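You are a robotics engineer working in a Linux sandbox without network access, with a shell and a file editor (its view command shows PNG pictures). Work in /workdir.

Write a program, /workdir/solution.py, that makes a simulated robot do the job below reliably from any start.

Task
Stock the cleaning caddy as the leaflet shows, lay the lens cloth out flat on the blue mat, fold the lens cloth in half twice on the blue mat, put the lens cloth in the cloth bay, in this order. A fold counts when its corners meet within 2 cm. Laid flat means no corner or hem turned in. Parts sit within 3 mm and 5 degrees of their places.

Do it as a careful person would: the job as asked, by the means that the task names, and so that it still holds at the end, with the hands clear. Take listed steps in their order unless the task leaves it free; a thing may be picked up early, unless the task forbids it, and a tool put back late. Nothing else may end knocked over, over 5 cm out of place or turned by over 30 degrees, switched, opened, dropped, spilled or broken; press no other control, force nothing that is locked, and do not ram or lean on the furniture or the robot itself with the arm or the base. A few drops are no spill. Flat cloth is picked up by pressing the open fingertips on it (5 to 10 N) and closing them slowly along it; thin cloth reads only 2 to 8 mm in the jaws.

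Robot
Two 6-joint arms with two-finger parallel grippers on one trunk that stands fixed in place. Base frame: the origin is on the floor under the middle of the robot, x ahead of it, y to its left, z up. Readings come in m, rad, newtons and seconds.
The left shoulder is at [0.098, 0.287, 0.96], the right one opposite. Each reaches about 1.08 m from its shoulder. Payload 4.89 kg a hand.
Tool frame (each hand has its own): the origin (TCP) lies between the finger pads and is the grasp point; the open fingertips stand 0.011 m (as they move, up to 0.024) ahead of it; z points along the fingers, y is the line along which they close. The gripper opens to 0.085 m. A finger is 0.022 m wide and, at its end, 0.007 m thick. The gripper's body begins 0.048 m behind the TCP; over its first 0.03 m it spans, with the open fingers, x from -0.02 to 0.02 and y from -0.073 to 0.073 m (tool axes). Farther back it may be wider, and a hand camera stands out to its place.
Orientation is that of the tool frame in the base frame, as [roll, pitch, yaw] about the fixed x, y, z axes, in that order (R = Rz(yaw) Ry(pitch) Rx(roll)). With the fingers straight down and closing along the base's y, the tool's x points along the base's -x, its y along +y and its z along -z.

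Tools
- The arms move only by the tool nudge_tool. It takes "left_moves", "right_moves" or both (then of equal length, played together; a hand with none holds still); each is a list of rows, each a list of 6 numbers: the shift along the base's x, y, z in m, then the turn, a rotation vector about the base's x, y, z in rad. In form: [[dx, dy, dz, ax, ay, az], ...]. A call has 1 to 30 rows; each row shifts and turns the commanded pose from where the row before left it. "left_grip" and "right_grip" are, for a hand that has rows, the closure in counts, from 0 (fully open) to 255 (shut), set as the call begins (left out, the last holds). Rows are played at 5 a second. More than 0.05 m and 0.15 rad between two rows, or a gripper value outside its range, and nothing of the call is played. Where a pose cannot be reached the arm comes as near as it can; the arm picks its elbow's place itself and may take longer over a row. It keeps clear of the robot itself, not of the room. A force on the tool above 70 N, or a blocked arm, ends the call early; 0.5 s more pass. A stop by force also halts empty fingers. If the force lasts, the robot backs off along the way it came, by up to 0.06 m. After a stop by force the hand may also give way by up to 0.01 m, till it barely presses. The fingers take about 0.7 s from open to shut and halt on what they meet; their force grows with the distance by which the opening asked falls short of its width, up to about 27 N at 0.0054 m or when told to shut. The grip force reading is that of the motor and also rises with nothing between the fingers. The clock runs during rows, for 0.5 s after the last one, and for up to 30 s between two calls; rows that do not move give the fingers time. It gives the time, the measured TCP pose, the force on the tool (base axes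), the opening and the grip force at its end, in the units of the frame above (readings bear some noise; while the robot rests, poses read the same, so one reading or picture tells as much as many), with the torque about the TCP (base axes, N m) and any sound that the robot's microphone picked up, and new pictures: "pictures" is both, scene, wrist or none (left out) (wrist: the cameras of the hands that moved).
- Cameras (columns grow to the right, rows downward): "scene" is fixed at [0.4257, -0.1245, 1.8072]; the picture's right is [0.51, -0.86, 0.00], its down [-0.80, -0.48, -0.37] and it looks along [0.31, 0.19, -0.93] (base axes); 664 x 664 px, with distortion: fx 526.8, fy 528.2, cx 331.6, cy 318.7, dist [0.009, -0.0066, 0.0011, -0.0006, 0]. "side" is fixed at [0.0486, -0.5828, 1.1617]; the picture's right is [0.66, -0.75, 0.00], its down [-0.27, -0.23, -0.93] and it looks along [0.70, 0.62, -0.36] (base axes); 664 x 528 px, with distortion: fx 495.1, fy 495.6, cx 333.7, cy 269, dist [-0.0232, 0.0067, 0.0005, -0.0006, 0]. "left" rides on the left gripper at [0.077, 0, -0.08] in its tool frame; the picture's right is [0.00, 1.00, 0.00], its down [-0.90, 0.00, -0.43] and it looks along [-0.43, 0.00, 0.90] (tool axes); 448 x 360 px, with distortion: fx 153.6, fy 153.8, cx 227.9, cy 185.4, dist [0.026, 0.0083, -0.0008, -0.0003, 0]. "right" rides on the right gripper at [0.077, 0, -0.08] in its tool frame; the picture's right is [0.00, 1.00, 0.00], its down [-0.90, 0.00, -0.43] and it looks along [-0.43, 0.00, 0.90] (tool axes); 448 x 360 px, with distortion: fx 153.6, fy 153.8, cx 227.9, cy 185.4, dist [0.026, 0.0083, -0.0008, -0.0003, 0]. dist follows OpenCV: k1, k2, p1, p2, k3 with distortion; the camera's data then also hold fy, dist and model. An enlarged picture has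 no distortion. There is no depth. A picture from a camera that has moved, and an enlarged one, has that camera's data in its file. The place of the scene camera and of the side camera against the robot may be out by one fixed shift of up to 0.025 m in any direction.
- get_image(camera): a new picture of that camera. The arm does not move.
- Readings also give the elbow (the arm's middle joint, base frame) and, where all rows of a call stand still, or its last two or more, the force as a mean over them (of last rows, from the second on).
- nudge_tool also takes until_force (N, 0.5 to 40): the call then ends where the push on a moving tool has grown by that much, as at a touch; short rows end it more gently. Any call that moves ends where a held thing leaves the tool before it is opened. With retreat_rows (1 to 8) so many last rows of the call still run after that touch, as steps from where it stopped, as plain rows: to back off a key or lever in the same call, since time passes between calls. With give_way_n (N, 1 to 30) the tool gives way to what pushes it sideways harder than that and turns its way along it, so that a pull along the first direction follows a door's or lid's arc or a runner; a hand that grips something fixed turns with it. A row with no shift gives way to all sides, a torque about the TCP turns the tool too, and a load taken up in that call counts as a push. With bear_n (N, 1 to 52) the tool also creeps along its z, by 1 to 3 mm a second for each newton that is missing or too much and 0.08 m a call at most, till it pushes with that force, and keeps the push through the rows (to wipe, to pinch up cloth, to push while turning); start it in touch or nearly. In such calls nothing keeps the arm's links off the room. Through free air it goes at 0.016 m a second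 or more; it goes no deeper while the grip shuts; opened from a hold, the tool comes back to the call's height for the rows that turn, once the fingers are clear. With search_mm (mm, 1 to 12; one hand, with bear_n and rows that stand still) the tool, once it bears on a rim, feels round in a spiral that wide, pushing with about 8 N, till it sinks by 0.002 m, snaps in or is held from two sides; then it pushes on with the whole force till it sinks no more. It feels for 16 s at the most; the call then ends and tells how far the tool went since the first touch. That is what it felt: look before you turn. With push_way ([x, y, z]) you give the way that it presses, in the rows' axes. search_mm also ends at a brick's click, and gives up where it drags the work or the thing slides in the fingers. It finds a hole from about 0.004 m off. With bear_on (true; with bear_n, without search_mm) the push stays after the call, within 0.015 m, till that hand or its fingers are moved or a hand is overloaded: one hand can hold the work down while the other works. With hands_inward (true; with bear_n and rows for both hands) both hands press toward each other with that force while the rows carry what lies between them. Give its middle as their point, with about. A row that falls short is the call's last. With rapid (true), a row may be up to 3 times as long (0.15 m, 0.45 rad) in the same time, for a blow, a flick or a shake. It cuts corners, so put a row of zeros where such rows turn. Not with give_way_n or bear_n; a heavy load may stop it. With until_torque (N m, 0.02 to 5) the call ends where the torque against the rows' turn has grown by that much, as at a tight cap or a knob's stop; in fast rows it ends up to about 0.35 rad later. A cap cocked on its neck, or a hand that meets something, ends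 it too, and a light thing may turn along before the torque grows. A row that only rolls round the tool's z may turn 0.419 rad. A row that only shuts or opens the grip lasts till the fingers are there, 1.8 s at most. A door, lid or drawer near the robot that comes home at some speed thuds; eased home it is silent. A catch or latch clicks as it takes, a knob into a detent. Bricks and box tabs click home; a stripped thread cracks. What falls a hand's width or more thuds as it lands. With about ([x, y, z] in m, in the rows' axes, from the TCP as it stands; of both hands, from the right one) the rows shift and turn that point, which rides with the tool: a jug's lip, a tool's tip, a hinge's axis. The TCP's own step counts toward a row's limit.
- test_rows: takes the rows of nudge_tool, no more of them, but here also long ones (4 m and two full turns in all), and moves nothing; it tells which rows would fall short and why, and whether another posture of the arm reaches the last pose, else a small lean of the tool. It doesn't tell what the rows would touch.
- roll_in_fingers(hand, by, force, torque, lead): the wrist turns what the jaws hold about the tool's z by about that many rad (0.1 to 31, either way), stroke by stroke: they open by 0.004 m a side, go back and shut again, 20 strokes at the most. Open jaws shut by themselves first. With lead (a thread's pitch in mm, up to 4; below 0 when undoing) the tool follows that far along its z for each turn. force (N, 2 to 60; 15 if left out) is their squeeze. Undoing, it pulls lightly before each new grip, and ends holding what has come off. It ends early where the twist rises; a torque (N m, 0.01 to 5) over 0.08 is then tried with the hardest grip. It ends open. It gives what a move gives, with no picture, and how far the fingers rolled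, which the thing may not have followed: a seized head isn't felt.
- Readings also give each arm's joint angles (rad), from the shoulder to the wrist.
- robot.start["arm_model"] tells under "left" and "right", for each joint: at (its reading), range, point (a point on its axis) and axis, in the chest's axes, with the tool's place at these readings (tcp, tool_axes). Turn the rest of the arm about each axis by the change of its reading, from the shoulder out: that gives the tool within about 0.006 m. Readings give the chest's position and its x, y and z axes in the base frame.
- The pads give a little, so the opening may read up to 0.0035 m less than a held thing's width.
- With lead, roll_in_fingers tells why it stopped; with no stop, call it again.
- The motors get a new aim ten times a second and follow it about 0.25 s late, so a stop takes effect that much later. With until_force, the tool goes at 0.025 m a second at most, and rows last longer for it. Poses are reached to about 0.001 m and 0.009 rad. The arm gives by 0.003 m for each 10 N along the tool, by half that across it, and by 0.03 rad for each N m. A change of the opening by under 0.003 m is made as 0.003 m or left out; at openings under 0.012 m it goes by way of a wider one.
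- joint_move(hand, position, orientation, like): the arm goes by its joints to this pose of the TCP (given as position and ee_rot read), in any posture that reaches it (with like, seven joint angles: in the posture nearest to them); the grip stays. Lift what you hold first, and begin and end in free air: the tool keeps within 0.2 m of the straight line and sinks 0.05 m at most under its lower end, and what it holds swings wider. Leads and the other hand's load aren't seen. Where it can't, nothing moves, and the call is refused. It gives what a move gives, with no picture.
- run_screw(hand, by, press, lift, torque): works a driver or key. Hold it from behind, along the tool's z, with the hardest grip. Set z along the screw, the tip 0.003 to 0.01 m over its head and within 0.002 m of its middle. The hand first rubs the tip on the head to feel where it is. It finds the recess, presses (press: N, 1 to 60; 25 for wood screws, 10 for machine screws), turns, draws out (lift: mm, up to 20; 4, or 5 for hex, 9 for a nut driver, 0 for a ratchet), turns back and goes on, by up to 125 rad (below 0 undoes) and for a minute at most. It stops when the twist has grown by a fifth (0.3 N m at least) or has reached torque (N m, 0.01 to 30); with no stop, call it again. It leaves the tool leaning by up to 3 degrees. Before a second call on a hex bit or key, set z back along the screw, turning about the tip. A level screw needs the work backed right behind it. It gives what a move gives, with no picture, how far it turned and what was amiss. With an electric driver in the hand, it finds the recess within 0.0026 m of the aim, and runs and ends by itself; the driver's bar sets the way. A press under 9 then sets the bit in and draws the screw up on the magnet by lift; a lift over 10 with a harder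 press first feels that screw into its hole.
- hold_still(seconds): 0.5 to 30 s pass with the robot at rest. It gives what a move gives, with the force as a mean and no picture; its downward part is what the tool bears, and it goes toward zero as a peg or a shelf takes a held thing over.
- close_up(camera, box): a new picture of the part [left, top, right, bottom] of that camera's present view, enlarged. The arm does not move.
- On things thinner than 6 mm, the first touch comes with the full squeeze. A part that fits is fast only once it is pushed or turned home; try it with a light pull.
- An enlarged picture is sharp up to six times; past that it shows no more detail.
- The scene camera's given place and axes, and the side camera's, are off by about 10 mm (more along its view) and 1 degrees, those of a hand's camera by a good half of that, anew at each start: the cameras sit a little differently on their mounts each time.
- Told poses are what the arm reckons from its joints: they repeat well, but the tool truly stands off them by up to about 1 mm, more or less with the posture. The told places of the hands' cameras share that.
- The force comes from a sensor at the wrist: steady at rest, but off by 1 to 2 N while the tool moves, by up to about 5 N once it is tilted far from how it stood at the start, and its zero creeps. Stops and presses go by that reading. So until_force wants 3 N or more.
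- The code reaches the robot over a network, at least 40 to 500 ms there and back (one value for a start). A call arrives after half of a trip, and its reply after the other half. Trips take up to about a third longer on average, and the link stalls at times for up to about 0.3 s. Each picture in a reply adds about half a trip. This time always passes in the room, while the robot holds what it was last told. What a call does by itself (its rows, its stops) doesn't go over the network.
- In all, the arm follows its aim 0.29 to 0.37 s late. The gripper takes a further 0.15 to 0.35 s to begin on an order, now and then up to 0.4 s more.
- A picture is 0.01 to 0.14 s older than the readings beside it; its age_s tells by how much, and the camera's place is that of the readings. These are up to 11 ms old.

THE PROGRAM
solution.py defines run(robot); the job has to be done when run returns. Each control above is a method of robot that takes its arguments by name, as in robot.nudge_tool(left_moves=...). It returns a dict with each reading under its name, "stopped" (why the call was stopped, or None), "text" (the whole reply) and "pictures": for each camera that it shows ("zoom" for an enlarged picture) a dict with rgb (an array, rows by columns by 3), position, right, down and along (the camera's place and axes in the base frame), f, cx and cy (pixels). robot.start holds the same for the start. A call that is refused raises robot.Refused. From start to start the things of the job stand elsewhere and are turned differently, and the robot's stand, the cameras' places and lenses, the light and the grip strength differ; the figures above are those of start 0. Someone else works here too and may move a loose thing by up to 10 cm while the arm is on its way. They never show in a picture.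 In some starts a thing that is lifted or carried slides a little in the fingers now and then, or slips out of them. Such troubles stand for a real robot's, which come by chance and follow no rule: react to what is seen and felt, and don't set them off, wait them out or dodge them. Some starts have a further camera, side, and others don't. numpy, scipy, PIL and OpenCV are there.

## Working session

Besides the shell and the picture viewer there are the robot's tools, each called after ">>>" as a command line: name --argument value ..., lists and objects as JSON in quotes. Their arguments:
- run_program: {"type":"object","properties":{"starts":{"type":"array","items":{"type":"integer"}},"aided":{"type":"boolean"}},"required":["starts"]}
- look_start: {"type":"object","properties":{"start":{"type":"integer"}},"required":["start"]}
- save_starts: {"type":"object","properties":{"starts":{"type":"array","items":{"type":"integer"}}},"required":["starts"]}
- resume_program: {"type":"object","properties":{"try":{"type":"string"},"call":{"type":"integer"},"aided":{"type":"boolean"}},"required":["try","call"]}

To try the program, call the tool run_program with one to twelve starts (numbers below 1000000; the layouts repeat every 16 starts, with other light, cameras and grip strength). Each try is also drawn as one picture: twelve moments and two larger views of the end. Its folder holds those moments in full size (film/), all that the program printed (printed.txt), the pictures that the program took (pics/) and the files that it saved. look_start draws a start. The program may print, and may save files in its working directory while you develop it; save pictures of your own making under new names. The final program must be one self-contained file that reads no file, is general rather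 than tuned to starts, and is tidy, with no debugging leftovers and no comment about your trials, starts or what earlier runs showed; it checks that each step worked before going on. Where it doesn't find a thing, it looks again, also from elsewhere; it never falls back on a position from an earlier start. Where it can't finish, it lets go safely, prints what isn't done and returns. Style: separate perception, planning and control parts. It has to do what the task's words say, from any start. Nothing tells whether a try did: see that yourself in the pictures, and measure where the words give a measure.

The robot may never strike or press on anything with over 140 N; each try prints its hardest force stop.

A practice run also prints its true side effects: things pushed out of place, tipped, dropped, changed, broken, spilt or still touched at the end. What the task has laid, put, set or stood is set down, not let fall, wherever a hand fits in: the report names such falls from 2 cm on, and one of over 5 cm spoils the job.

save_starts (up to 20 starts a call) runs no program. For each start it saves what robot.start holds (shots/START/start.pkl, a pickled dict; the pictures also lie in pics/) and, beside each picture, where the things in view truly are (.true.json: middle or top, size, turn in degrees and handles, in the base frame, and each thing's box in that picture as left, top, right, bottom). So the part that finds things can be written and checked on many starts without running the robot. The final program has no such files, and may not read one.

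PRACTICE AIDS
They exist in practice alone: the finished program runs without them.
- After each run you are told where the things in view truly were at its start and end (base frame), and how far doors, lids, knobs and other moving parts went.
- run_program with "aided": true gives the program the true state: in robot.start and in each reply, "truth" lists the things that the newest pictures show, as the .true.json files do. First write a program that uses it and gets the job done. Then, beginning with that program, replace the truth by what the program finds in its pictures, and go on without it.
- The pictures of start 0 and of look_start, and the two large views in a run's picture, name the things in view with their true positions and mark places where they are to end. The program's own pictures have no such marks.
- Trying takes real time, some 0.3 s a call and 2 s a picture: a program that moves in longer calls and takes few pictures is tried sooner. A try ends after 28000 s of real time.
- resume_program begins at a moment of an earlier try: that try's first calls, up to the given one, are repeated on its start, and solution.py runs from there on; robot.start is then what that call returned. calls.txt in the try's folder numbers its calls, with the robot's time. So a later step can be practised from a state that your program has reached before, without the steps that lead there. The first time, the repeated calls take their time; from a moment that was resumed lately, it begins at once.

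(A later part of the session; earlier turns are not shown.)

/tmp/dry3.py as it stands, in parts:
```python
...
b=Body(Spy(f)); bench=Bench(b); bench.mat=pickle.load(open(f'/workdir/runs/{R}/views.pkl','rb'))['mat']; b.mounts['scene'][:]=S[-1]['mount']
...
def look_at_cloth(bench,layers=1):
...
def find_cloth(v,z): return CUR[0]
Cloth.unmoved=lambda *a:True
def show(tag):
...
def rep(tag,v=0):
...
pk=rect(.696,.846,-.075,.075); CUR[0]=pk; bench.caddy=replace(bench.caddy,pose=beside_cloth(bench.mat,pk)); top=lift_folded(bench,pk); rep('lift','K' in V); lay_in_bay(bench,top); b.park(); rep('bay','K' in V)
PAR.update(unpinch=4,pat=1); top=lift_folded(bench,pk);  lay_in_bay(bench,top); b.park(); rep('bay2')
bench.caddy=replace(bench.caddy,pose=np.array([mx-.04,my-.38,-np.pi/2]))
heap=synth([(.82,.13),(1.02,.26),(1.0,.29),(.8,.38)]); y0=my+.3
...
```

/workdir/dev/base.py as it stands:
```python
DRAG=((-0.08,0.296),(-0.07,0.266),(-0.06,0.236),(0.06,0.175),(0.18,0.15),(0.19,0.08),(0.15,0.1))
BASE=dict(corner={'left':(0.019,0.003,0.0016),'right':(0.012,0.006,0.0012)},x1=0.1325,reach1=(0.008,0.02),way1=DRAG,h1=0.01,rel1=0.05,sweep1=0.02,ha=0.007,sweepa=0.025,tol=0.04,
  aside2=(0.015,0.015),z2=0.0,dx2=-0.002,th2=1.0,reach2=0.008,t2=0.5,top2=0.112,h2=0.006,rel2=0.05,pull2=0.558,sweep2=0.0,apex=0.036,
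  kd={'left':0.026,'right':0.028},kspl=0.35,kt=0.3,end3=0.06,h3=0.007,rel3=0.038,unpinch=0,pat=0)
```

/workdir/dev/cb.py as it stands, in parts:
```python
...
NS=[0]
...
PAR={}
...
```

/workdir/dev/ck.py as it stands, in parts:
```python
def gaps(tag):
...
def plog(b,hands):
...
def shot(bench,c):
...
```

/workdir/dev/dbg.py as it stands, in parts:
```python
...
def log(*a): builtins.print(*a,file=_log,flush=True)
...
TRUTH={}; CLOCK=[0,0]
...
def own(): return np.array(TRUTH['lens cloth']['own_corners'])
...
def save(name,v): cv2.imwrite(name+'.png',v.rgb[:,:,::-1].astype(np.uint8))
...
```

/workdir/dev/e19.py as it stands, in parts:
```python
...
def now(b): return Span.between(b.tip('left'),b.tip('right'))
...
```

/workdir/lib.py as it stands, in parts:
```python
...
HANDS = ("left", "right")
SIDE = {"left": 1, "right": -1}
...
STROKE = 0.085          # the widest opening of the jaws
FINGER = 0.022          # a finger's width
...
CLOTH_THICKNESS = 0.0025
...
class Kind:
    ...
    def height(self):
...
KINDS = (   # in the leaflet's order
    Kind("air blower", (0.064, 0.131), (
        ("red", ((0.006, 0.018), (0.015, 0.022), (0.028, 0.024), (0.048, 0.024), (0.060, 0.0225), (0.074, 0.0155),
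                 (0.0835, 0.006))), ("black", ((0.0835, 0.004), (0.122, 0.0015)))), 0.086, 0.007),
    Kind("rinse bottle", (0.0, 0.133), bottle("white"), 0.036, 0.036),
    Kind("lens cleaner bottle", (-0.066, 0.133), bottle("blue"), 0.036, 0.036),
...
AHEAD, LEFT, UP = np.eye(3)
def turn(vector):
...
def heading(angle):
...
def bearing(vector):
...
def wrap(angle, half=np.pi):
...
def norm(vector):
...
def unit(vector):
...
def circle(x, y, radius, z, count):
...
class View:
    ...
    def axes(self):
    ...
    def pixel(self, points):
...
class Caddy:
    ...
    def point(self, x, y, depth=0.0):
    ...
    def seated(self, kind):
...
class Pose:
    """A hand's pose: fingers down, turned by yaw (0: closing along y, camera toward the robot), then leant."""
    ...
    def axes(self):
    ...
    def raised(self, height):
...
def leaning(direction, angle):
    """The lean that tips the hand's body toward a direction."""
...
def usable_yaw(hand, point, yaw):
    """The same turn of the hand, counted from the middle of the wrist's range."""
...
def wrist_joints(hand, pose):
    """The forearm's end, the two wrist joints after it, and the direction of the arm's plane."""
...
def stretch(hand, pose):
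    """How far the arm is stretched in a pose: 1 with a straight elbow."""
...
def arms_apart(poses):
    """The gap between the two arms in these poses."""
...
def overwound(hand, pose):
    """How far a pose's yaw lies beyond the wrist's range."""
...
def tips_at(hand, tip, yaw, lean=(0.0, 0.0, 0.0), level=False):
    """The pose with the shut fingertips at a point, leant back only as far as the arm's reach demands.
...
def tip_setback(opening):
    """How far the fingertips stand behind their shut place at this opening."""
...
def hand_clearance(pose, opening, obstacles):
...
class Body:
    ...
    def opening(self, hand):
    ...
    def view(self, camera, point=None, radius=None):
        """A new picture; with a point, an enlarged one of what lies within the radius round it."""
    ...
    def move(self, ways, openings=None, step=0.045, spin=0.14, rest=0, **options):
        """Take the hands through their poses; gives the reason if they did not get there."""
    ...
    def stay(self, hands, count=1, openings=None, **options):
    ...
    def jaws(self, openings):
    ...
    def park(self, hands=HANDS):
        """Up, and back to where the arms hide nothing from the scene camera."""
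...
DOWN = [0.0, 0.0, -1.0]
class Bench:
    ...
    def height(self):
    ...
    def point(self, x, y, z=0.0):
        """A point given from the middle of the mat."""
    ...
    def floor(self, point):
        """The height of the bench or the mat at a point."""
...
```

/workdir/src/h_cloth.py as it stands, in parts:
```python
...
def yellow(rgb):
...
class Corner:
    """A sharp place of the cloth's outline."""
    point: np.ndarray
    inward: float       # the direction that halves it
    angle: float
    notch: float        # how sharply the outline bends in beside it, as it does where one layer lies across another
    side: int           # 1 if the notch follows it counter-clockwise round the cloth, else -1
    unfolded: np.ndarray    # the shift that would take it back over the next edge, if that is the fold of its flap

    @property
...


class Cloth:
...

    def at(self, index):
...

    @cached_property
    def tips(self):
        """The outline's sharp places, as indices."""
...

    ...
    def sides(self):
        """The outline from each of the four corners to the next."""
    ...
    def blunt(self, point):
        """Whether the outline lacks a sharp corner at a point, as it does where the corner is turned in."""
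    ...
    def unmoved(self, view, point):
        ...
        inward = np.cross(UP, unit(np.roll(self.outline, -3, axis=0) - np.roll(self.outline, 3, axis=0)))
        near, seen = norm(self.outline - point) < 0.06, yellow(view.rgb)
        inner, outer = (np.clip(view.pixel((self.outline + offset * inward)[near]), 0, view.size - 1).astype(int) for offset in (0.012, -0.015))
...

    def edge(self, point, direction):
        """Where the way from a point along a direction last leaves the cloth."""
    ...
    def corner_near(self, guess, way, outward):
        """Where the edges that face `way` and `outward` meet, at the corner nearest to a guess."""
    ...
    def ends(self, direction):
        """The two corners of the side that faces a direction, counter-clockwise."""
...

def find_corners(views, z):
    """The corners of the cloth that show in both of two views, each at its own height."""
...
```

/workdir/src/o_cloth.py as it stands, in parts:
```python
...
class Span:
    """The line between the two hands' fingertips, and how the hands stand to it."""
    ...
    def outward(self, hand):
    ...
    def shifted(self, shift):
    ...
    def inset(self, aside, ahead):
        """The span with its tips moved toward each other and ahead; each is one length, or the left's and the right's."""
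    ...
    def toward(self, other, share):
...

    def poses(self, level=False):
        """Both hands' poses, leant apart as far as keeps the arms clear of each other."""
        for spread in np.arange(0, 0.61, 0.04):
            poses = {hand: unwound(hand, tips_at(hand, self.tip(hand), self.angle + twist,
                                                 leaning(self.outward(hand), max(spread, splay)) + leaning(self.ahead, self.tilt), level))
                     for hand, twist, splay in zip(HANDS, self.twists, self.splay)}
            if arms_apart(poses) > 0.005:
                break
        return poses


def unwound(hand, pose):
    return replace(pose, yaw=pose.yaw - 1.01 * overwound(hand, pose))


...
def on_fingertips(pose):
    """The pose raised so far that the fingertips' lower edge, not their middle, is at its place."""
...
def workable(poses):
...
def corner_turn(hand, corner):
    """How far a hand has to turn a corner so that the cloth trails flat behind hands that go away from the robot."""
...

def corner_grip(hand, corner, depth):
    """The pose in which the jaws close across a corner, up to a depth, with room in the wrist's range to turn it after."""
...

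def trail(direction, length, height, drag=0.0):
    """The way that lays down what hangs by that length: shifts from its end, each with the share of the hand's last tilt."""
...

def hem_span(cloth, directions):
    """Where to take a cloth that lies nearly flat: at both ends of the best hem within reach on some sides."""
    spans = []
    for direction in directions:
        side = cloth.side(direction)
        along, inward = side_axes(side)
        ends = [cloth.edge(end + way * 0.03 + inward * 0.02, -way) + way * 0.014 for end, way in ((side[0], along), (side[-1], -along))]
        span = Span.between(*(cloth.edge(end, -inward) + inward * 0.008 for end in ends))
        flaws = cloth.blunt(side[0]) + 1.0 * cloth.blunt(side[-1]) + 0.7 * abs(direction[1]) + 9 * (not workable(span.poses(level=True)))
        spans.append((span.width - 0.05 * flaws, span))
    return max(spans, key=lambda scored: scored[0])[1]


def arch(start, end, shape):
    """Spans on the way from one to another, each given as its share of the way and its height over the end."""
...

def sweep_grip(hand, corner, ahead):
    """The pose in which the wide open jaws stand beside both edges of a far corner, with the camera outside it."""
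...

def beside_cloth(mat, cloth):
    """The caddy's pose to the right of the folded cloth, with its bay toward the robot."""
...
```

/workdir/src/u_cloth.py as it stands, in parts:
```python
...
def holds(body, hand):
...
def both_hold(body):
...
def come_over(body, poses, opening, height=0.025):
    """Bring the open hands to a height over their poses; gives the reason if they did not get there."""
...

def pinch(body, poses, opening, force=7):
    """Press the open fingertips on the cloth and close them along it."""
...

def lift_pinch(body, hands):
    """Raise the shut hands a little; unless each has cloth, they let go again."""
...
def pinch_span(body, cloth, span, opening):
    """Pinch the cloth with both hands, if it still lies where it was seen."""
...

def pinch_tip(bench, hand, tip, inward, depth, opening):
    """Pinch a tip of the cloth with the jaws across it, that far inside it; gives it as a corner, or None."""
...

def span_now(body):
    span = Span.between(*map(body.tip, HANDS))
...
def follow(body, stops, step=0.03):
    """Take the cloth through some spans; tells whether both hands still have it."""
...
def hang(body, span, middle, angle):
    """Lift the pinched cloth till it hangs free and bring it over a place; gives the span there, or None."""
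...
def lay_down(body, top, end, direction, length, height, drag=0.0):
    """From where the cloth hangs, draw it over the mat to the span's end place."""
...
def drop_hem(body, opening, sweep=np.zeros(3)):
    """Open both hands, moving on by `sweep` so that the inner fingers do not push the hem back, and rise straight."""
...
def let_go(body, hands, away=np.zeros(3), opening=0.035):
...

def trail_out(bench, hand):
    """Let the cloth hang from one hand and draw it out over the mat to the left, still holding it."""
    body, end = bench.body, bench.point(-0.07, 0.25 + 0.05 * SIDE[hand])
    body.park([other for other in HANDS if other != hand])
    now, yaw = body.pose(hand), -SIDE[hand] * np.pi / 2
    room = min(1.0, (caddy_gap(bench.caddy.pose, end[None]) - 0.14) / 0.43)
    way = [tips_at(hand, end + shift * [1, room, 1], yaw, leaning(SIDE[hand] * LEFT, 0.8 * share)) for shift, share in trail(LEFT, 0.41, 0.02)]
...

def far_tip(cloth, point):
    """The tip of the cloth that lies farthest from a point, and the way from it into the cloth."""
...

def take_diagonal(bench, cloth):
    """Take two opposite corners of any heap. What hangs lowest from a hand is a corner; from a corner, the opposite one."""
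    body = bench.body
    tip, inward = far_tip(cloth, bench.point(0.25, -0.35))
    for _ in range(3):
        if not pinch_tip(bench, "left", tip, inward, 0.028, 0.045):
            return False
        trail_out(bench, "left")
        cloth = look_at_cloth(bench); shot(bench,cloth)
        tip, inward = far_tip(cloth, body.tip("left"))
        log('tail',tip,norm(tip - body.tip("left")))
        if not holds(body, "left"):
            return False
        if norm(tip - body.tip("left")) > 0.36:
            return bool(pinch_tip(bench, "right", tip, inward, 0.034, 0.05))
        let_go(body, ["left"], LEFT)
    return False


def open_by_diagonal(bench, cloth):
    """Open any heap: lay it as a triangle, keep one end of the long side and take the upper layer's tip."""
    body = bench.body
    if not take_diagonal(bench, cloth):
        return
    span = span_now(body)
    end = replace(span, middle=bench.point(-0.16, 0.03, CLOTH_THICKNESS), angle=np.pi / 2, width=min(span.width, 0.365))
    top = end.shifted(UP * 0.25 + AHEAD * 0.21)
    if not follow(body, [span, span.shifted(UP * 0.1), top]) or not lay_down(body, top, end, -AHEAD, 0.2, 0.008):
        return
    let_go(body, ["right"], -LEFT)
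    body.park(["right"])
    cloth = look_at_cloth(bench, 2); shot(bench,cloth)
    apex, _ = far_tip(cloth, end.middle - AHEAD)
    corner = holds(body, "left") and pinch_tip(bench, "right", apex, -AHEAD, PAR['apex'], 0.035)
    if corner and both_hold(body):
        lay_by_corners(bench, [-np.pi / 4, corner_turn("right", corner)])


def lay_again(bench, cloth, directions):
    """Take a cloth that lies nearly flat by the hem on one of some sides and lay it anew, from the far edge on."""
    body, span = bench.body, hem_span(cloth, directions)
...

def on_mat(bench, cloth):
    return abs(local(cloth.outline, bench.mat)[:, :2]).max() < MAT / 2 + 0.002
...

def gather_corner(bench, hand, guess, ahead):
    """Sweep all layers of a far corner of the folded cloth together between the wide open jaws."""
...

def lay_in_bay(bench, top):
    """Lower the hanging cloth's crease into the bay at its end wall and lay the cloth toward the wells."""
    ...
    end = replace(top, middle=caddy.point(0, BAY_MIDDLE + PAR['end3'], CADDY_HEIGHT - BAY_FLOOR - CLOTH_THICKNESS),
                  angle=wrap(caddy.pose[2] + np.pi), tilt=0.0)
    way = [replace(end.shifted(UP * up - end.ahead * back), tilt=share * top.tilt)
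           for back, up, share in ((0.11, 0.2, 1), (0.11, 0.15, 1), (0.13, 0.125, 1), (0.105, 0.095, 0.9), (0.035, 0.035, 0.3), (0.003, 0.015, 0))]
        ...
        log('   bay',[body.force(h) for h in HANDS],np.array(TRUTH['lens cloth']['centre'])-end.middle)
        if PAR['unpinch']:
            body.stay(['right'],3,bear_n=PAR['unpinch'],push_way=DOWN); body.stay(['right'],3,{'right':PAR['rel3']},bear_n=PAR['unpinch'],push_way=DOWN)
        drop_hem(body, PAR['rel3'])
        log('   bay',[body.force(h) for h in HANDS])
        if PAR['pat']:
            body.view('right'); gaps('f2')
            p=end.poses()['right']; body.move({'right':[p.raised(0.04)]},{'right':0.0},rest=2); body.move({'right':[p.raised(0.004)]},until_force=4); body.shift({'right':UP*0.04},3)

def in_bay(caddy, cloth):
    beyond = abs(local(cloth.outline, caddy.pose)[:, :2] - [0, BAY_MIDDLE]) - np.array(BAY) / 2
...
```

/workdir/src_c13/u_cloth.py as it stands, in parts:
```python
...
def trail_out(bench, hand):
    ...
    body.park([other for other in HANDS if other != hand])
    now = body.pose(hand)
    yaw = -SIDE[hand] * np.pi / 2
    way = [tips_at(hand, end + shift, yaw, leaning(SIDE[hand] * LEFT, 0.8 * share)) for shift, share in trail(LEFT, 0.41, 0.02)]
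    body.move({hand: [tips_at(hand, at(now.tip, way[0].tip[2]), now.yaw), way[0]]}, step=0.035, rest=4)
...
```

```bash
cd /workdir && grep -a 'text:' runs/048_start3[578]/log.txt runs/048_start44/log.txt | cut -c1-60; grep -a -A1 -B1 'text:' runs/048_start38/log.txt | cut -c1-420; grep -h -B3 -A9 'squeeze right 0.0060 .* 0.0\(00.\)\?$' runs/04[01]*/log.txt | grep -E 'squeeze|PINCH| B \[' | cut -c1-130; python3 - <<'E'
exec(open('/workdir/lib.py').read())
p=Pose(np.array([0.867,0.1558,0.8093]),0); R=Rotation.from_euler('xyz',[-3.138,-0.428,0.407]).as_matrix()
across=np.cross(-UP,R[:,2]); lean=unit(across)*np.arctan2(norm(across),-R[2,2]); yaw=bearing(-(turn(-lean)@R)[:,0]); q=Pose(p.position,usable_yaw('right',p.position,yaw),lean)
print(q,stretch('right',q),overwound('right',q),q.yaw-bearing(wrist_joints('right',q)[3]))
E
```

```text
runs/048_start35/log.txt:   [162] text: clock: 325.6 left_po
runs/048_start37/log.txt:   [147] text: clock: 247.6 left_po
runs/048_start37/log.txt:   [148] text: clock: 248.9 left_po
runs/048_start38/log.txt:   [148] text: clock: 288.5 left_po
runs/048_start44/log.txt:   [148] text: clock: 227.5 left_po
PINCH [0.0028, 0.0024] Ar[  5 -14  20] Br[ 26 -10 -17] Cr[ 28 -18 -15] Dr[  5 -15  18]
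   [148] text: clock: 288.5 left_position: [0.8445, 0.0483, 0.8017] left_ee_rot: [-2.908, 0.045, 1.454] left_force: [0.4, 0.3, 0.2] left_wrist_torque: [-0.08, 0.02, 0.0] left_opening: 0.0504 left_finger_force: 0.0 left_joint angles: [0.265, 1.424, 0.0, 0.052, 1.251, 1.492, -1.436] left_elbow: [0.464, 0.3031, 1.0219] left hand out of reach, approached as far as the arm can: row 2 (row 2: joint 3 at its end (1 is 
[152 294] f2 spread 0.249 open 0.28 chords [0.143 0.148 0.138 0.16 ] size [0.147 0.164] flat False
     [0.7786 0.1318 0.7595] in 11 ang 92 notch 0.91 side -1 [ 0.0583 -0.0342] B [2.6 0.8 4.5]
   squeeze right 0.0060 [0.7798 0.1316 0.7537] 0.0006
   squeeze right 0.0072 [0.7792 0.1325 0.7515] 0.0
   squeeze right 0.0084 [0.78   0.1316 0.7511] 0.0
   squeeze right 0.0096 [0.7797 0.1329 0.7492] 0.0019
PINCH [0.0019] Br[10  2 -8]
     [0.8372 0.1287 0.7624] in 9 ang 91 notch 1.00 side -1 [ 0.0509 -0.0393] B [1.2 0.7 4.4]
   squeeze right 0.0060 [0.8384 0.1294 0.7545] 0.0
   squeeze right 0.0072 [0.8382 0.1285 0.7523] 0.0
   squeeze right 0.0084 [0.8383 0.1292 0.7515] 0.0016
PINCH [0.0016] Br[ 7  1 -7]
     [0.7678 0.0838 0.758 ] in 12 ang 91 notch 0.95 side -1 [ 0.0486 -0.0368] B [ 0.8 -0.2  1. ]
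   squeeze right 0.0060 [0.7685 0.0836 0.7525] 0.0
   squeeze right 0.0072 [0.7691 0.0841 0.7503] 0.0
   squeeze right 0.0084 [0.7686 0.0845 0.7493] 0.0
   squeeze right 0.0096 [0.7691 0.0836 0.7487] 0.0
   squeeze right 0.0108 [0.7686 0.0843 0.747 ] 0.0
   squeeze right 0.0120 [0.7685 0.0845 0.746 ] 0.0
   squeeze right 0.0132 [0.769  0.0831 0.7442] 0.0
PINCH [0.002] Br[19 -9 -2]
Pose(position=array([0.867 , 0.1558, 0.8093]), yaw=np.float64(3.549373437724712), lean=array([ 0.1728278 , -0.39156949,  0.        ])) 0.9701280131299143 0.0774336080269511 3.057433608026951
```

```bash
cd /workdir && cp -r src src_c14 && python3 - <<'E'
def sub(p,a,b,n=1):
    s=open(p).read(); assert s.count(a)>=1,(p,a); s=s.replace(a,b) if n==0 else s.replace(a,b,n); open(p,'w').write(s)
def between(p,a,b,new):
    s=open(p).read(); i=s.index(a); j=s.index(b,i) if b else len(s); open(p,'w').write(s[:i]+new+s[j:])
O='src/o_cloth.py'; U='src/u_cloth.py'; H='src/h_cloth.py'
between(O,'    def poses(self, level=False):','def unwound','''    def poses(self, level=False):
        """Both hands' poses, leant apart as far as keeps the arms clear; with `level`, each with its fingertips at one height."""
        def pose(hand, yaw, spread):
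            away = heading(yaw) * (heading(yaw) @ self.outward(hand)) if level else self.outward(hand)
            return unwound(hand, tips_at(hand, self.tip(hand), yaw, leaning(away, spread) + leaning(self.ahead, self.tilt), level))

        for spread in np.arange(0, 0.61, 0.04):
            poses = {hand: pose(hand, self.angle + twist, max(spread, splay)) for hand, twist, splay in zip(HANDS, self.twists, self.splay)}
            if arms_apart(poses) > 0.005:
                break
        return poses


''')
between(O,'def corner_grip','def trail(','''def corner_grip(hand, corner, depth, winding=0.0):
    """The pose in which the jaws close across a corner, up to a depth, with room in the wrist's range to turn it after."""
    def cost(pose):
        return (20 * abs(overwound(hand, pose)) + 9 * abs(overwound(hand, replace(pose, yaw=pose.yaw + winding)))
                + abs(pose.yaw + SIDE[hand] * 1.2))

    inward = heading(corner.inward)
    pose = min((tips_at(hand, corner.point, corner.inward + halves * np.pi, level=True) for halves in range(-2, 3)), key=cost)
    for _ in range(3):
        edge = pose.axes[:, 0] * np.sign(pose.axes[:, 0] @ inward) * FINGER / 2
        pose = tips_at(hand, corner.point + inward * depth - edge + UP * min(edge[2], 0), unwound(hand, pose).yaw, level=True)
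    return pose


''')
between(O,'def hem_span','def arch','''def hem_span(cloth, directions):
    """Where to take a cloth that lies nearly flat: across both corners of the best hem within reach on some sides."""
    spans = []
    for direction in directions:
        side = cloth.side(direction)
        span = replace(Span.between(side[0], side[-1]).inset(PAR['ina'], PAR['ina']), twists=np.array([-0.75, -0.25]) * np.pi)
        flaws = cloth.blunt(side[0]) + 1.0 * cloth.blunt(side[-1]) + 0.7 * abs(direction[1]) + 9 * (not workable(span.poses(level=True)))
        spans.append((span.width - 0.05 * flaws, span))
    return max(spans, key=lambda scored: scored[0])[1]


''')
between(O,'def sweep_grip','def beside_cloth','''def sweep_grip(hand, cloth, corner, inward):
    """The pose in which the wide open jaws stand on the mat beside both edges of a corner, with the camera outside it."""
    across, near = np.cross(UP, inward), cloth.outline[norm(cloth.outline - corner) < 0.085] - corner
    depths = near @ inward
    for depth in depths.min() + np.arange(PAR['kd'][hand], 0.015, -0.001):
        aside = near[depths < depth] @ across
        if np.ptp(aside) < STROKE - 2 * PAR['km']:
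            break
    log('   corner depth %.3f aside %.3f %.3f'%(depth-depths.min(),aside.min(),aside.max()))
    tip = corner + inward * (depth - FINGER / 2) + across * (aside.min() + aside.max()) / 2
    return on_fingertips(tips_at(hand, tip, usable_yaw(hand, corner, bearing(inward)), level=True))


''')
between(U,'def pinch_tip','def span_now','''def pinch_tip(bench, hand, corner, depth, opening, winding=0.0):
    """Pinch a tip of the cloth with the jaws across it, that far inside it."""
    poses = {hand: corner_grip(hand, replace(corner, point=at(corner.point, bench.floor(corner.point) + CLOTH_THICKNESS)), depth, winding)}
    return not come_over(bench.body, poses, opening, 0.035) and pinch(bench.body, poses, opening, 9)


def take_corner(bench, hand, corner, deeper=0.0):
    """Close the jaws across a corner, a little lower and deeper each time, so that they catch the top layer alone."""
    body, winding = bench.body, corner_turn(hand, corner)
    depth, first, least = PAR['corner'][hand]
    pose = corner_grip(hand, corner, depth + deeper, winding)
    if come_over(body, {hand: pose}, 0.04):
        return False
    room = 2 * pose.tip[2] - on_fingertips(pose).tip[2] - bench.floor(corner.point)
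    for drop in np.arange(first, min(first + 0.008, room), 0.0012):
        body.move({hand: [pose.shifted(heading(corner.inward) * 1.2 * (drop - first) - UP * drop)]}, {hand: 0.04}, step=0.015, rest=1)
        body.jaws({hand: 0.02})
        body.jaws({hand: 0.0})
        log('   squeeze',hand,'%.4f'%drop,body.tip(hand),body.opening(hand))
        if body.opening(hand) > least:
            return lift_pinch(body, [hand])
        body.jaws({hand: 0.04})
    body.move({hand: [pose.raised(0.01)]}, {hand: 0.03})
    return pinch(body, {hand: corner_grip(hand, corner, 0.024, winding).raised(CLOTH_THICKNESS - room)}, 0.03)


''')
sub(U,'''def trail_out(bench, hand):
    """Let the cloth hang from one hand and draw it out over the mat to the left, still holding it."""''','''def trail_out(bench, hand, turning=0.0):
    """Let the cloth hang from one hand, turn it about so far and draw it out over the mat to the left, still holding it."""''')
sub(U,'''    now, yaw = body.pose(hand), -SIDE[hand] * np.pi / 2
''','''    now = body.pose(hand)
    yaw = np.copysign(np.pi / 2, np.sin(now.yaw + turning))
''')
between(U,'def far_tip','def on_mat','''def take_diagonal(bench, cloth):
    """Take two opposite corners of any heap. What hangs lowest from a hand is a corner; from a corner, the opposite one."""
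    body = bench.body
    tip = cloth.far_tip(bench.point(0.25, -0.35))
    for least in (0.36, 0.35, 0.3):
        if not pinch_tip(bench, "left", tip, 0.028, 0.045):
            return False
        trail_out(bench, "left", -np.pi / 2 - tip.inward)
        cloth = look_at_cloth(bench); shot(bench,cloth)
        tip = cloth.far_tip(body.tip("left"))
        log('tail',tip.point,norm(tip.point - body.tip("left")))
        if not holds(body, "left"):
            return False
        if norm(tip.point - body.tip("left")) > least:
            return pinch_tip(bench, "right", tip, 0.034, 0.05)
        let_go(body, ["left"], LEFT)
    return False


def open_by_diagonal(bench, cloth):
    """Open any heap: lay it as a triangle, keep one end of the long side and take the upper layer's tip."""
    body = bench.body
    if not take_diagonal(bench, cloth):
        return
    span = span_now(body)
    end = replace(span, middle=bench.point(-0.16, 0.03, CLOTH_THICKNESS), angle=np.pi / 2, width=min(span.width + 0.01, 0.37))
    top = end.shifted(UP * 0.25 + AHEAD * 0.21)
    if not follow(body, [span, span.shifted(UP * 0.1), top]) or not lay_down(body, top, end, -AHEAD, 0.2, 0.008):
        return
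    let_go(body, ["right"], -LEFT)
    for deeper in (0.0, 0.015, 0.03):
        body.park(["right"])
        cloth = look_at_cloth(bench, 2); shot(bench,cloth)
        apex = replace(cloth.far_tip(end.middle - AHEAD), inward=np.pi)
        winding = corner_turn("right", apex)
        if holds(body, "left") and pinch_tip(bench, "right", apex, PAR['apex'][0] + deeper, PAR['apex'][1], winding):
            return lay_by_corners(bench, [-np.pi / 4, winding])


def lay_again(bench, cloth, directions):
    """Take a cloth that lies nearly flat by the corners on one of some sides and lay it anew, from the far edge on."""
    body, span = bench.body, hem_span(cloth, directions)
    top = pinch_span(body, cloth, span, 0.045) and hang(body, span, bench.point(0.15, 0, 0.3), np.pi / 2)
    if top and lay_down(body, top, replace(top, middle=bench.point(-0.135, 0, CLOTH_THICKNESS)), -AHEAD, 0.266, PAR['ha'], 0.03):
        let_go(body, HANDS, -AHEAD)


''')
sub(H,'''    @cached_property
    def corners(self):''','''    def far_tip(self, point):
        """The tip that lies farthest from a point."""
        index = norm(self.outline - point).argmax()
        return Corner(self.at(index), bearing(sum(unit(self.at(index + k) - self.at(index)) for k in (-15, 15))))

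    @cached_property
    def corners(self):''')
sub(H,'''    angle: float
    notch: float        # how sharply the outline bends in beside it, as it does where one layer lies across another
    side: int           # 1 if the notch follows it counter-clockwise round the cloth, else -1
    unfolded: np.ndarray    # the shift that would take it back over the next edge, if that is the fold of its flap
''','''    angle: float = np.pi / 2
    notch: float = 0.0  # how sharply the outline bends in beside it, as it does where one layer lies across another
    side: int = 1       # 1 if the notch follows it counter-clockwise round the cloth, else -1
    unfolded: np.ndarray = None     # the shift that would take it back over the next edge, if that is the fold of its flap
''')
sub(H,'''def find_corners(views, z):''','''def cloth_share(view, points):
    """The share of some points at which a view shows the cloth."""
    columns, rows = np.clip(view.pixel(points), 0, view.size - 1).astype(int).T
    return yellow(view.rgb)[rows, columns].mean()


def find_corners(views, z):''')
between(H,'        near, seen = norm(self.outline - point) < 0.06','    def edge(','''        near = norm(self.outline - point) < 0.06
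        inner, outer = (cloth_share(view, (self.outline + offset * inward)[near]) for offset in (0.012, -0.015))
        log('   unmoved %.2f %.2f'%(inner,outer))
        return inner - outer > 0.25

''')
between(U,'def gather_corner','def lay_in_bay','''def gather_corner(bench, hand, cloth, guess, ahead):
    """Sweep all layers of a far corner of the folded cloth together between the wide open jaws; gives the grip, or None."""
    body, inward = bench.body, -unit(ahead + SIDE[hand] * np.cross(UP, ahead))
    if come_over(body, {hand: sweep_grip(hand, cloth, guess, inward)}, STROKE, 0.05):
        return None
    cloth = find_cloth(body.view(hand, guess + inward * 0.02, 0.09), guess[2] + 2 * CLOTH_THICKNESS)
    corner = cloth and at(cloth.corner_near(guess, ahead, SIDE[hand] * np.cross(UP, ahead)), guess[2])
    if not cloth or norm(corner - guess) > 0.045:
        return None
    pose = sweep_grip(hand, cloth, corner, inward)
    log('   corner',hand,np.round((corner-guess)*1000),*(np.round((own()-pose.tip)*1000).astype(int) if hand=='right' else []))
    body.move({hand: [pose.raised(0.04)]})
    return pose if pinch(body, {hand: pose}, STROKE, 10, PAR['kstage']) else None


def take_loose_corners(bench, cloth, guess, ahead):
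    """The right hand takes all four corners of the folded cloth; if it sees one left lying, it takes them anew."""
    body = bench.body
    for last in (False, False, True):
        pose = gather_corner(bench, "right", cloth, guess, ahead)
        if not pose:
            return False
        inward = heading(pose.yaw)
        body.move({"right": [pose.shifted(inward * 0.03 + UP * 0.035)]}, step=0.015, rest=2)
        place = np.vstack([circle(*pose.tip[:2], radius, pose.tip[2] + 0.001, 12) for radius in (0.003, 0.007, 0.011)])
        v=body.view("right", pose.tip, 0.05); NS[0]+=1; save('w%dk1'%NS[0],v)
        log('   corner left behind %.2f'%cloth_share(v,place),*np.round((own()-body.tip('right'))*1000).astype(int))
        if cloth_share(v, place) < 0.12 or last:
            body.move({"right": [tips_at("right", pose.tip + inward * 0.005 + UP * 0.015, pose.yaw, leaning(-LEFT, 0.45))]}, step=0.015)
            return holds(body, "right")
        body.move({"right": [pose.raised(0.004)]}, step=0.015, rest=1)
        let_go(body, ["right"], opening=0.05)


def lift_folded(bench, cloth):
    """Take the folded cloth by its far corners, the loose ones first, and lift it till it hangs; gives the span, or None."""
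    body = bench.body
    right, left = (at(end, bench.mat[3]) for end in cloth.ends(AHEAD))
    ahead = Span.between(left, right).ahead
    if not take_loose_corners(bench, cloth, right, ahead):
        return None
    if not any(gather_corner(bench, "left", cloth, left, ahead) for _ in range(2)) or not both_hold(body):
        let_go(body, HANDS)
        return None
    span = replace(span_now(body), splay=np.array([0.0, 0.45]))
    top = replace(span, middle=at(span.middle - ahead * 0.11, bench.mat[3] + 0.2), tilt=-PAR['kt'], splay=np.array(PAR['kspl']))
    if not follow(body, [span, span.toward(top, 0.3), top], 0.025):
        return None
    plog(body,HANDS); gaps('hang'); log('   centre',np.array(TRUTH['lens cloth']['centre'])-top.middle,'width',top.width)
    return top


''')
between(U,'def pinch(body','def lift_pinch','''def pinch(body, poses, opening, force=7, stages=()):
    """Press the open fingertips on the cloth and close them along it."""
    body.move({hand: [pose.raised(0.004 - tip_setback(opening))] for hand, pose in poses.items()},
              dict.fromkeys(poses, opening), step=0.02, until_force=10)
    body.stay(poses, 5, bear_n=force, push_way=DOWN)
    if opening>0.08: log('   corner tipz %.1f'%((body.tip(*poses)[2]-0.742)*1000))
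    for stage in stages:
        body.stay(poses, 2, dict.fromkeys(poses, stage), bear_n=force, push_way=DOWN)
        body.stay(poses, 2, bear_n=force, push_way=DOWN)
    body.stay(poses, 2, dict.fromkeys(poses, 0.0), bear_n=force, push_way=DOWN)
    return lift_pinch(body, poses)


''')
between(U,'        if PAR[\'unpinch\']:','def in_bay','''        drop_hem(body, PAR['rel3'])


''')
sub(U,"angle=wrap(caddy.pose[2] + np.pi), tilt=0.0)\n    way = [replace(end.shifted(UP * up - end.ahead * back), tilt=share * top.tilt)","angle=wrap(caddy.pose[2] + np.pi), tilt=-PAR['t3'])\n    way = [replace(end.shifted(UP * up - end.ahead * back), tilt=end.tilt + share * (top.tilt - end.tilt))")
E
cat >> dev/base.py <<'E'
BASE.update(reach1=(0.012,0.028),reach2=0.015,sweep2=0.02,ina=0.012,ha=0.004,apex=(0.05,0.05),kd={'left':0.032,'right':0.032},km=0.006,kstage=(),kspl=(0.2,0.2),end3=0.055,t3=0.1)
E
./build.sh dev/dbg.py dev/cb.py dev/ck.py dev/base.py dev/e36.py
python3 - <<'E'
s=open('/tmp/dry3.py').read()
s=s.replace("PAR.update(unpinch=4,pat=1); top=lift_folded(bench,pk);  lay_in_bay(bench,top); b.park(); rep('bay2')","""
for spl in ((0.35,0),(0.2,0.2),(0,0.35),(0.1,0.1)):
  for t3 in (0,0.1,0.25):
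    PAR.update(kspl=spl,t3=t3); top=lift_folded(bench,pk); f.trace.clear(); lay_in_bay(bench,top); obs=[bench.caddy.seated(k) for k in KINDS]
    def P_(p,R_,h):
        class X: position=p[h]; axes=R_[h]
        return X
    print(spl,t3,'width %.3f'%top.width,[np.round([hand_clearance(P_(p,R_,h),0.04,obs) for h in HANDS],3) for p,R_ in f.trace[1:3]],'apart %.3f st %.3f'%tuple(W)); W[:]=9,0; b.park()
""").replace("Cloth.unmoved=lambda *a:True","Cloth.unmoved=lambda *a:True; cloth_share=lambda *a:0")
open('/tmp/dry3.py','w').write(s)
E
for r in 041_start2 041_start12; do python3 /tmp/dry3.py $r 2>&1 | tail -24; done; grep -E 'span|corner depth' /tmp/dry_start1/log.txt | sort | uniq | cut -c1-200
```

```text
[ 0.8687 -0.0745 -0.0023  0.7419] [ 0.824  -0.4606  0.1374]
F1 t 58 apart 0.011 stretch 0.975
F2 t 27 apart 0.006 stretch 1.000
lift t 30 apart 0.035 stretch 0.921
bay t 15 apart 0.034 stretch 0.974
(0.35, 0) 0 width 0.115 [array([0.014, 0.016]), array([0.014, 0.016])] apart 0.029 st 0.978
(0.35, 0) 0.1 width 0.115 [array([0.02 , 0.023]), array([0.02 , 0.023])] apart 0.029 st 0.970
(0.35, 0) 0.25 width 0.115 [array([0.03 , 0.023]), array([0.03 , 0.023])] apart 0.030 st 0.969
(0.2, 0.2) 0 width 0.115 [array([0.023, 0.016]), array([0.023, 0.016])] apart 0.030 st 0.974
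(0.2, 0.2) 0.1 width 0.115 [array([0.023, 0.022]), array([0.023, 0.022])] apart 0.034 st 0.974
(0.2, 0.2) 0.25 width 0.115 [array([0.033, 0.022]), array([0.033, 0.022])] apart 0.034 st 0.973
(0, 0.35) 0 width 0.115 [array([0.025, 0.016]), array([0.025, 0.016])] apart 0.030 st 0.975
(0, 0.35) 0.1 width 0.115 [array([0.027, 0.016]), array([0.027, 0.016])] apart 0.030 st 0.975
(0, 0.35) 0.25 width 0.115 [array([0.03 , 0.016]), array([0.03 , 0.016])] apart 0.030 st 0.977
(0.1, 0.1) 0 width 0.115 [array([0.024, 0.016]), array([0.024, 0.016])] apart 0.014 st 0.974
(0.1, 0.1) 0.1 width 0.115 [array([0.024, 0.022]), array([0.024, 0.022])] apart 0.014 st 0.974
(0.1, 0.1) 0.25 width 0.115 [array([0.03 , 0.022]), array([0.03 , 0.022])] apart 0.014 st 0.973
diag t 654 apart 0.016 stretch 0.975
again t 30 apart 0.155 stretch 0.971
again t 1 apart 0.581 stretch 0.504
again t 1 apart 0.581 stretch 0.504
[0.8176 0.0251 0.0021 0.7411] [ 0.8276 -0.3295  0.336 ]
F1 t 48 apart 0.018 stretch 0.974
F2 t 27 apart 0.006 stretch 1.000
lift t 30 apart 0.035 stretch 0.921
bay t 15 apart 0.034 stretch 0.957
(0.35, 0) 0 width 0.115 [array([0.014, 0.016]), array([0.014, 0.016])] apart 0.029 st 0.926
(0.35, 0) 0.1 width 0.115 [array([0.02 , 0.023]), array([0.02 , 0.023])] apart 0.029 st 0.952
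(0.35, 0) 0.25 width 0.115 [array([0.03 , 0.023]), array([0.03 , 0.023])] apart 0.029 st 0.926
(0.2, 0.2) 0 width 0.115 [array([0.015, 0.016]), array([0.015, 0.016])] apart 0.030 st 0.955
(0.2, 0.2) 0.1 width 0.115 [array([0.022, 0.022]), array([0.022, 0.022])] apart 0.034 st 0.970
(0.2, 0.2) 0.25 width 0.115 [array([0.033, 0.022]), array([0.033, 0.022])] apart 0.034 st 0.957
(0, 0.35) 0 width 0.115 [array([0.013, 0.016]), array([0.013, 0.016])] apart 0.030 st 0.977
(0, 0.35) 0.1 width 0.115 [array([0.016, 0.016]), array([0.016, 0.016])] apart 0.030 st 0.973
(0, 0.35) 0.25 width 0.115 [array([0.028, 0.016]), array([0.028, 0.016])] apart 0.030 st 0.974
(0.1, 0.1) 0 width 0.115 [array([0.011, 0.016]), array([0.011, 0.016])] apart 0.014 st 0.976
(0.1, 0.1) 0.1 width 0.115 [array([0.018, 0.022]), array([0.018, 0.022])] apart 0.014 st 0.971
(0.1, 0.1) 0.25 width 0.115 [array([0.03 , 0.022]), array([0.03 , 0.022])] apart 0.014 st 0.972
diag t 655 apart 0.014 stretch 0.975
again t 29 apart 0.155 stretch 0.973
again t 35 apart 0.017 stretch 0.976
again t 36 apart 0.004 stretch 0.976
   corner depth 0.032 aside -0.031 0.031
   corner depth 0.032 aside -0.032 0.032
span [ 0.8171 -0.1124  0.745 ] 3.14 0.276 True [array([ 0., -0.]), array([-0.2965, -0.2974])]
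span [0.6785 0.025  0.745 ] 1.57 0.276 True [array([0., 0.]), array([0., 0.])]
span [0.6795 0.0251 0.745 ] 1.57 0.276 True [array([0., 0.]), array([0., 0.])]
span [0.8173 0.1623 0.745 ] -0.00 0.275 True [array([ 0.155 , -0.1561]), array([ 0., -0.])]
```

```bash
cd /workdir && ls && wc -l src/*.py && cat build.sh && cat dev/base.py && cat dev/e36.py
```

```text
build.sh
dev
fake.py
gaps.py
lib.py
log.txt
m.py
mg.py
mt.py
mw.py
pics
queue.txt
runs
shots
solution.py
src
src_c11
src_c12
src_c13
src_c14
start0
v
    15 src/a_head.py
    70 src/b_things.py
    68 src/c_geom.py
   207 src/d_view.py
    69 src/e_mat.py
   249 src/f_parts.py
    68 src/g_caddy.py
   193 src/h_cloth.py
   136 src/m_arm.py
   240 src/n_stock.py
   142 src/o_cloth.py
   111 src/s_control.py
   368 src/t_stock.py
   518 src/u_cloth.py
    34 src/w_run.py
  2488 total
#!/bin/bash
# build.sh [extra dev files]: concatenates src and the extras
cd /workdir; cat src/*.py > lib.py; cat lib.py "$@" > solution.py
DRAG=((-0.08,0.296),(-0.07,0.266),(-0.06,0.236),(0.06,0.175),(0.18,0.15),(0.19,0.08),(0.15,0.1))
BASE=dict(corner={'left':(0.019,0.003,0.0016),'right':(0.012,0.006,0.0012)},x1=0.1325,reach1=(0.008,0.02),way1=DRAG,h1=0.01,rel1=0.05,sweep1=0.02,ha=0.007,sweepa=0.025,tol=0.04,
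  aside2=(0.015,0.015),z2=0.0,dx2=-0.002,th2=1.0,reach2=0.008,t2=0.5,top2=0.112,h2=0.006,rel2=0.05,pull2=0.558,sweep2=0.0,apex=0.036,
  kd={'left':0.026,'right':0.028},kspl=0.35,kt=0.3,end3=0.06,h3=0.007,rel3=0.038,unpinch=0,pat=0)
BASE.update(reach1=(0.012,0.028),reach2=0.015,sweep2=0.02,ina=0.012,ha=0.004,apex=(0.05,0.05),kd={'left':0.032,'right':0.032},km=0.006,kstage=(),kspl=(0.2,0.2),end3=0.055,t3=0.1)
VAR={32:dict(),35:dict(sweep2=0.025,unpinch=4),37:dict(sweep2=0.035,pat=1,kt=0.15),38:dict(sweep2=0.025,kt=0.45,h3=0.004,rel3=0.045),43:dict(unpinch=4,pat=1,rel3=0.05),
     41:dict(sweep2=0.015,h3=0.012,rel3=0.03),44:dict(sweep2=0.025,unpinch=7,rel3=0.045),
     36:dict(rec=1),39:dict(rec=1,apex=0.03),42:dict(rec=1,apex=0.024),65:dict(rec=1,apex=0.03),45:dict(again=1,sweep2=0.025)}
def run(robot):
    b,bench,n=setup(robot); PAR.update(BASE); PAR.update(VAR[n]); log('VARIANT',VAR[n])
    try:
        bench.measure()
        def limit(v):
            if CLOCK[0]>430: Spy.limit=staticmethod(lambda v:0); raise Trouble('time')
        Spy.limit=staticmethod(limit)
        bench.look_for_caddy(); cad(bench,'first')
        if abs(wrap(bench.caddy.pose[2]+np.pi/2))>0.6 or local(at(bench.caddy.pose,0),bench.mat)[1]>-0.33: clear_mat(b,bench)
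        log('RESULT',fold_twice(bench,not PAR.get('rec')) and put_away(bench))
    except Trouble as e: log('TROUBLE',e)
    finally: dump(bench)
```

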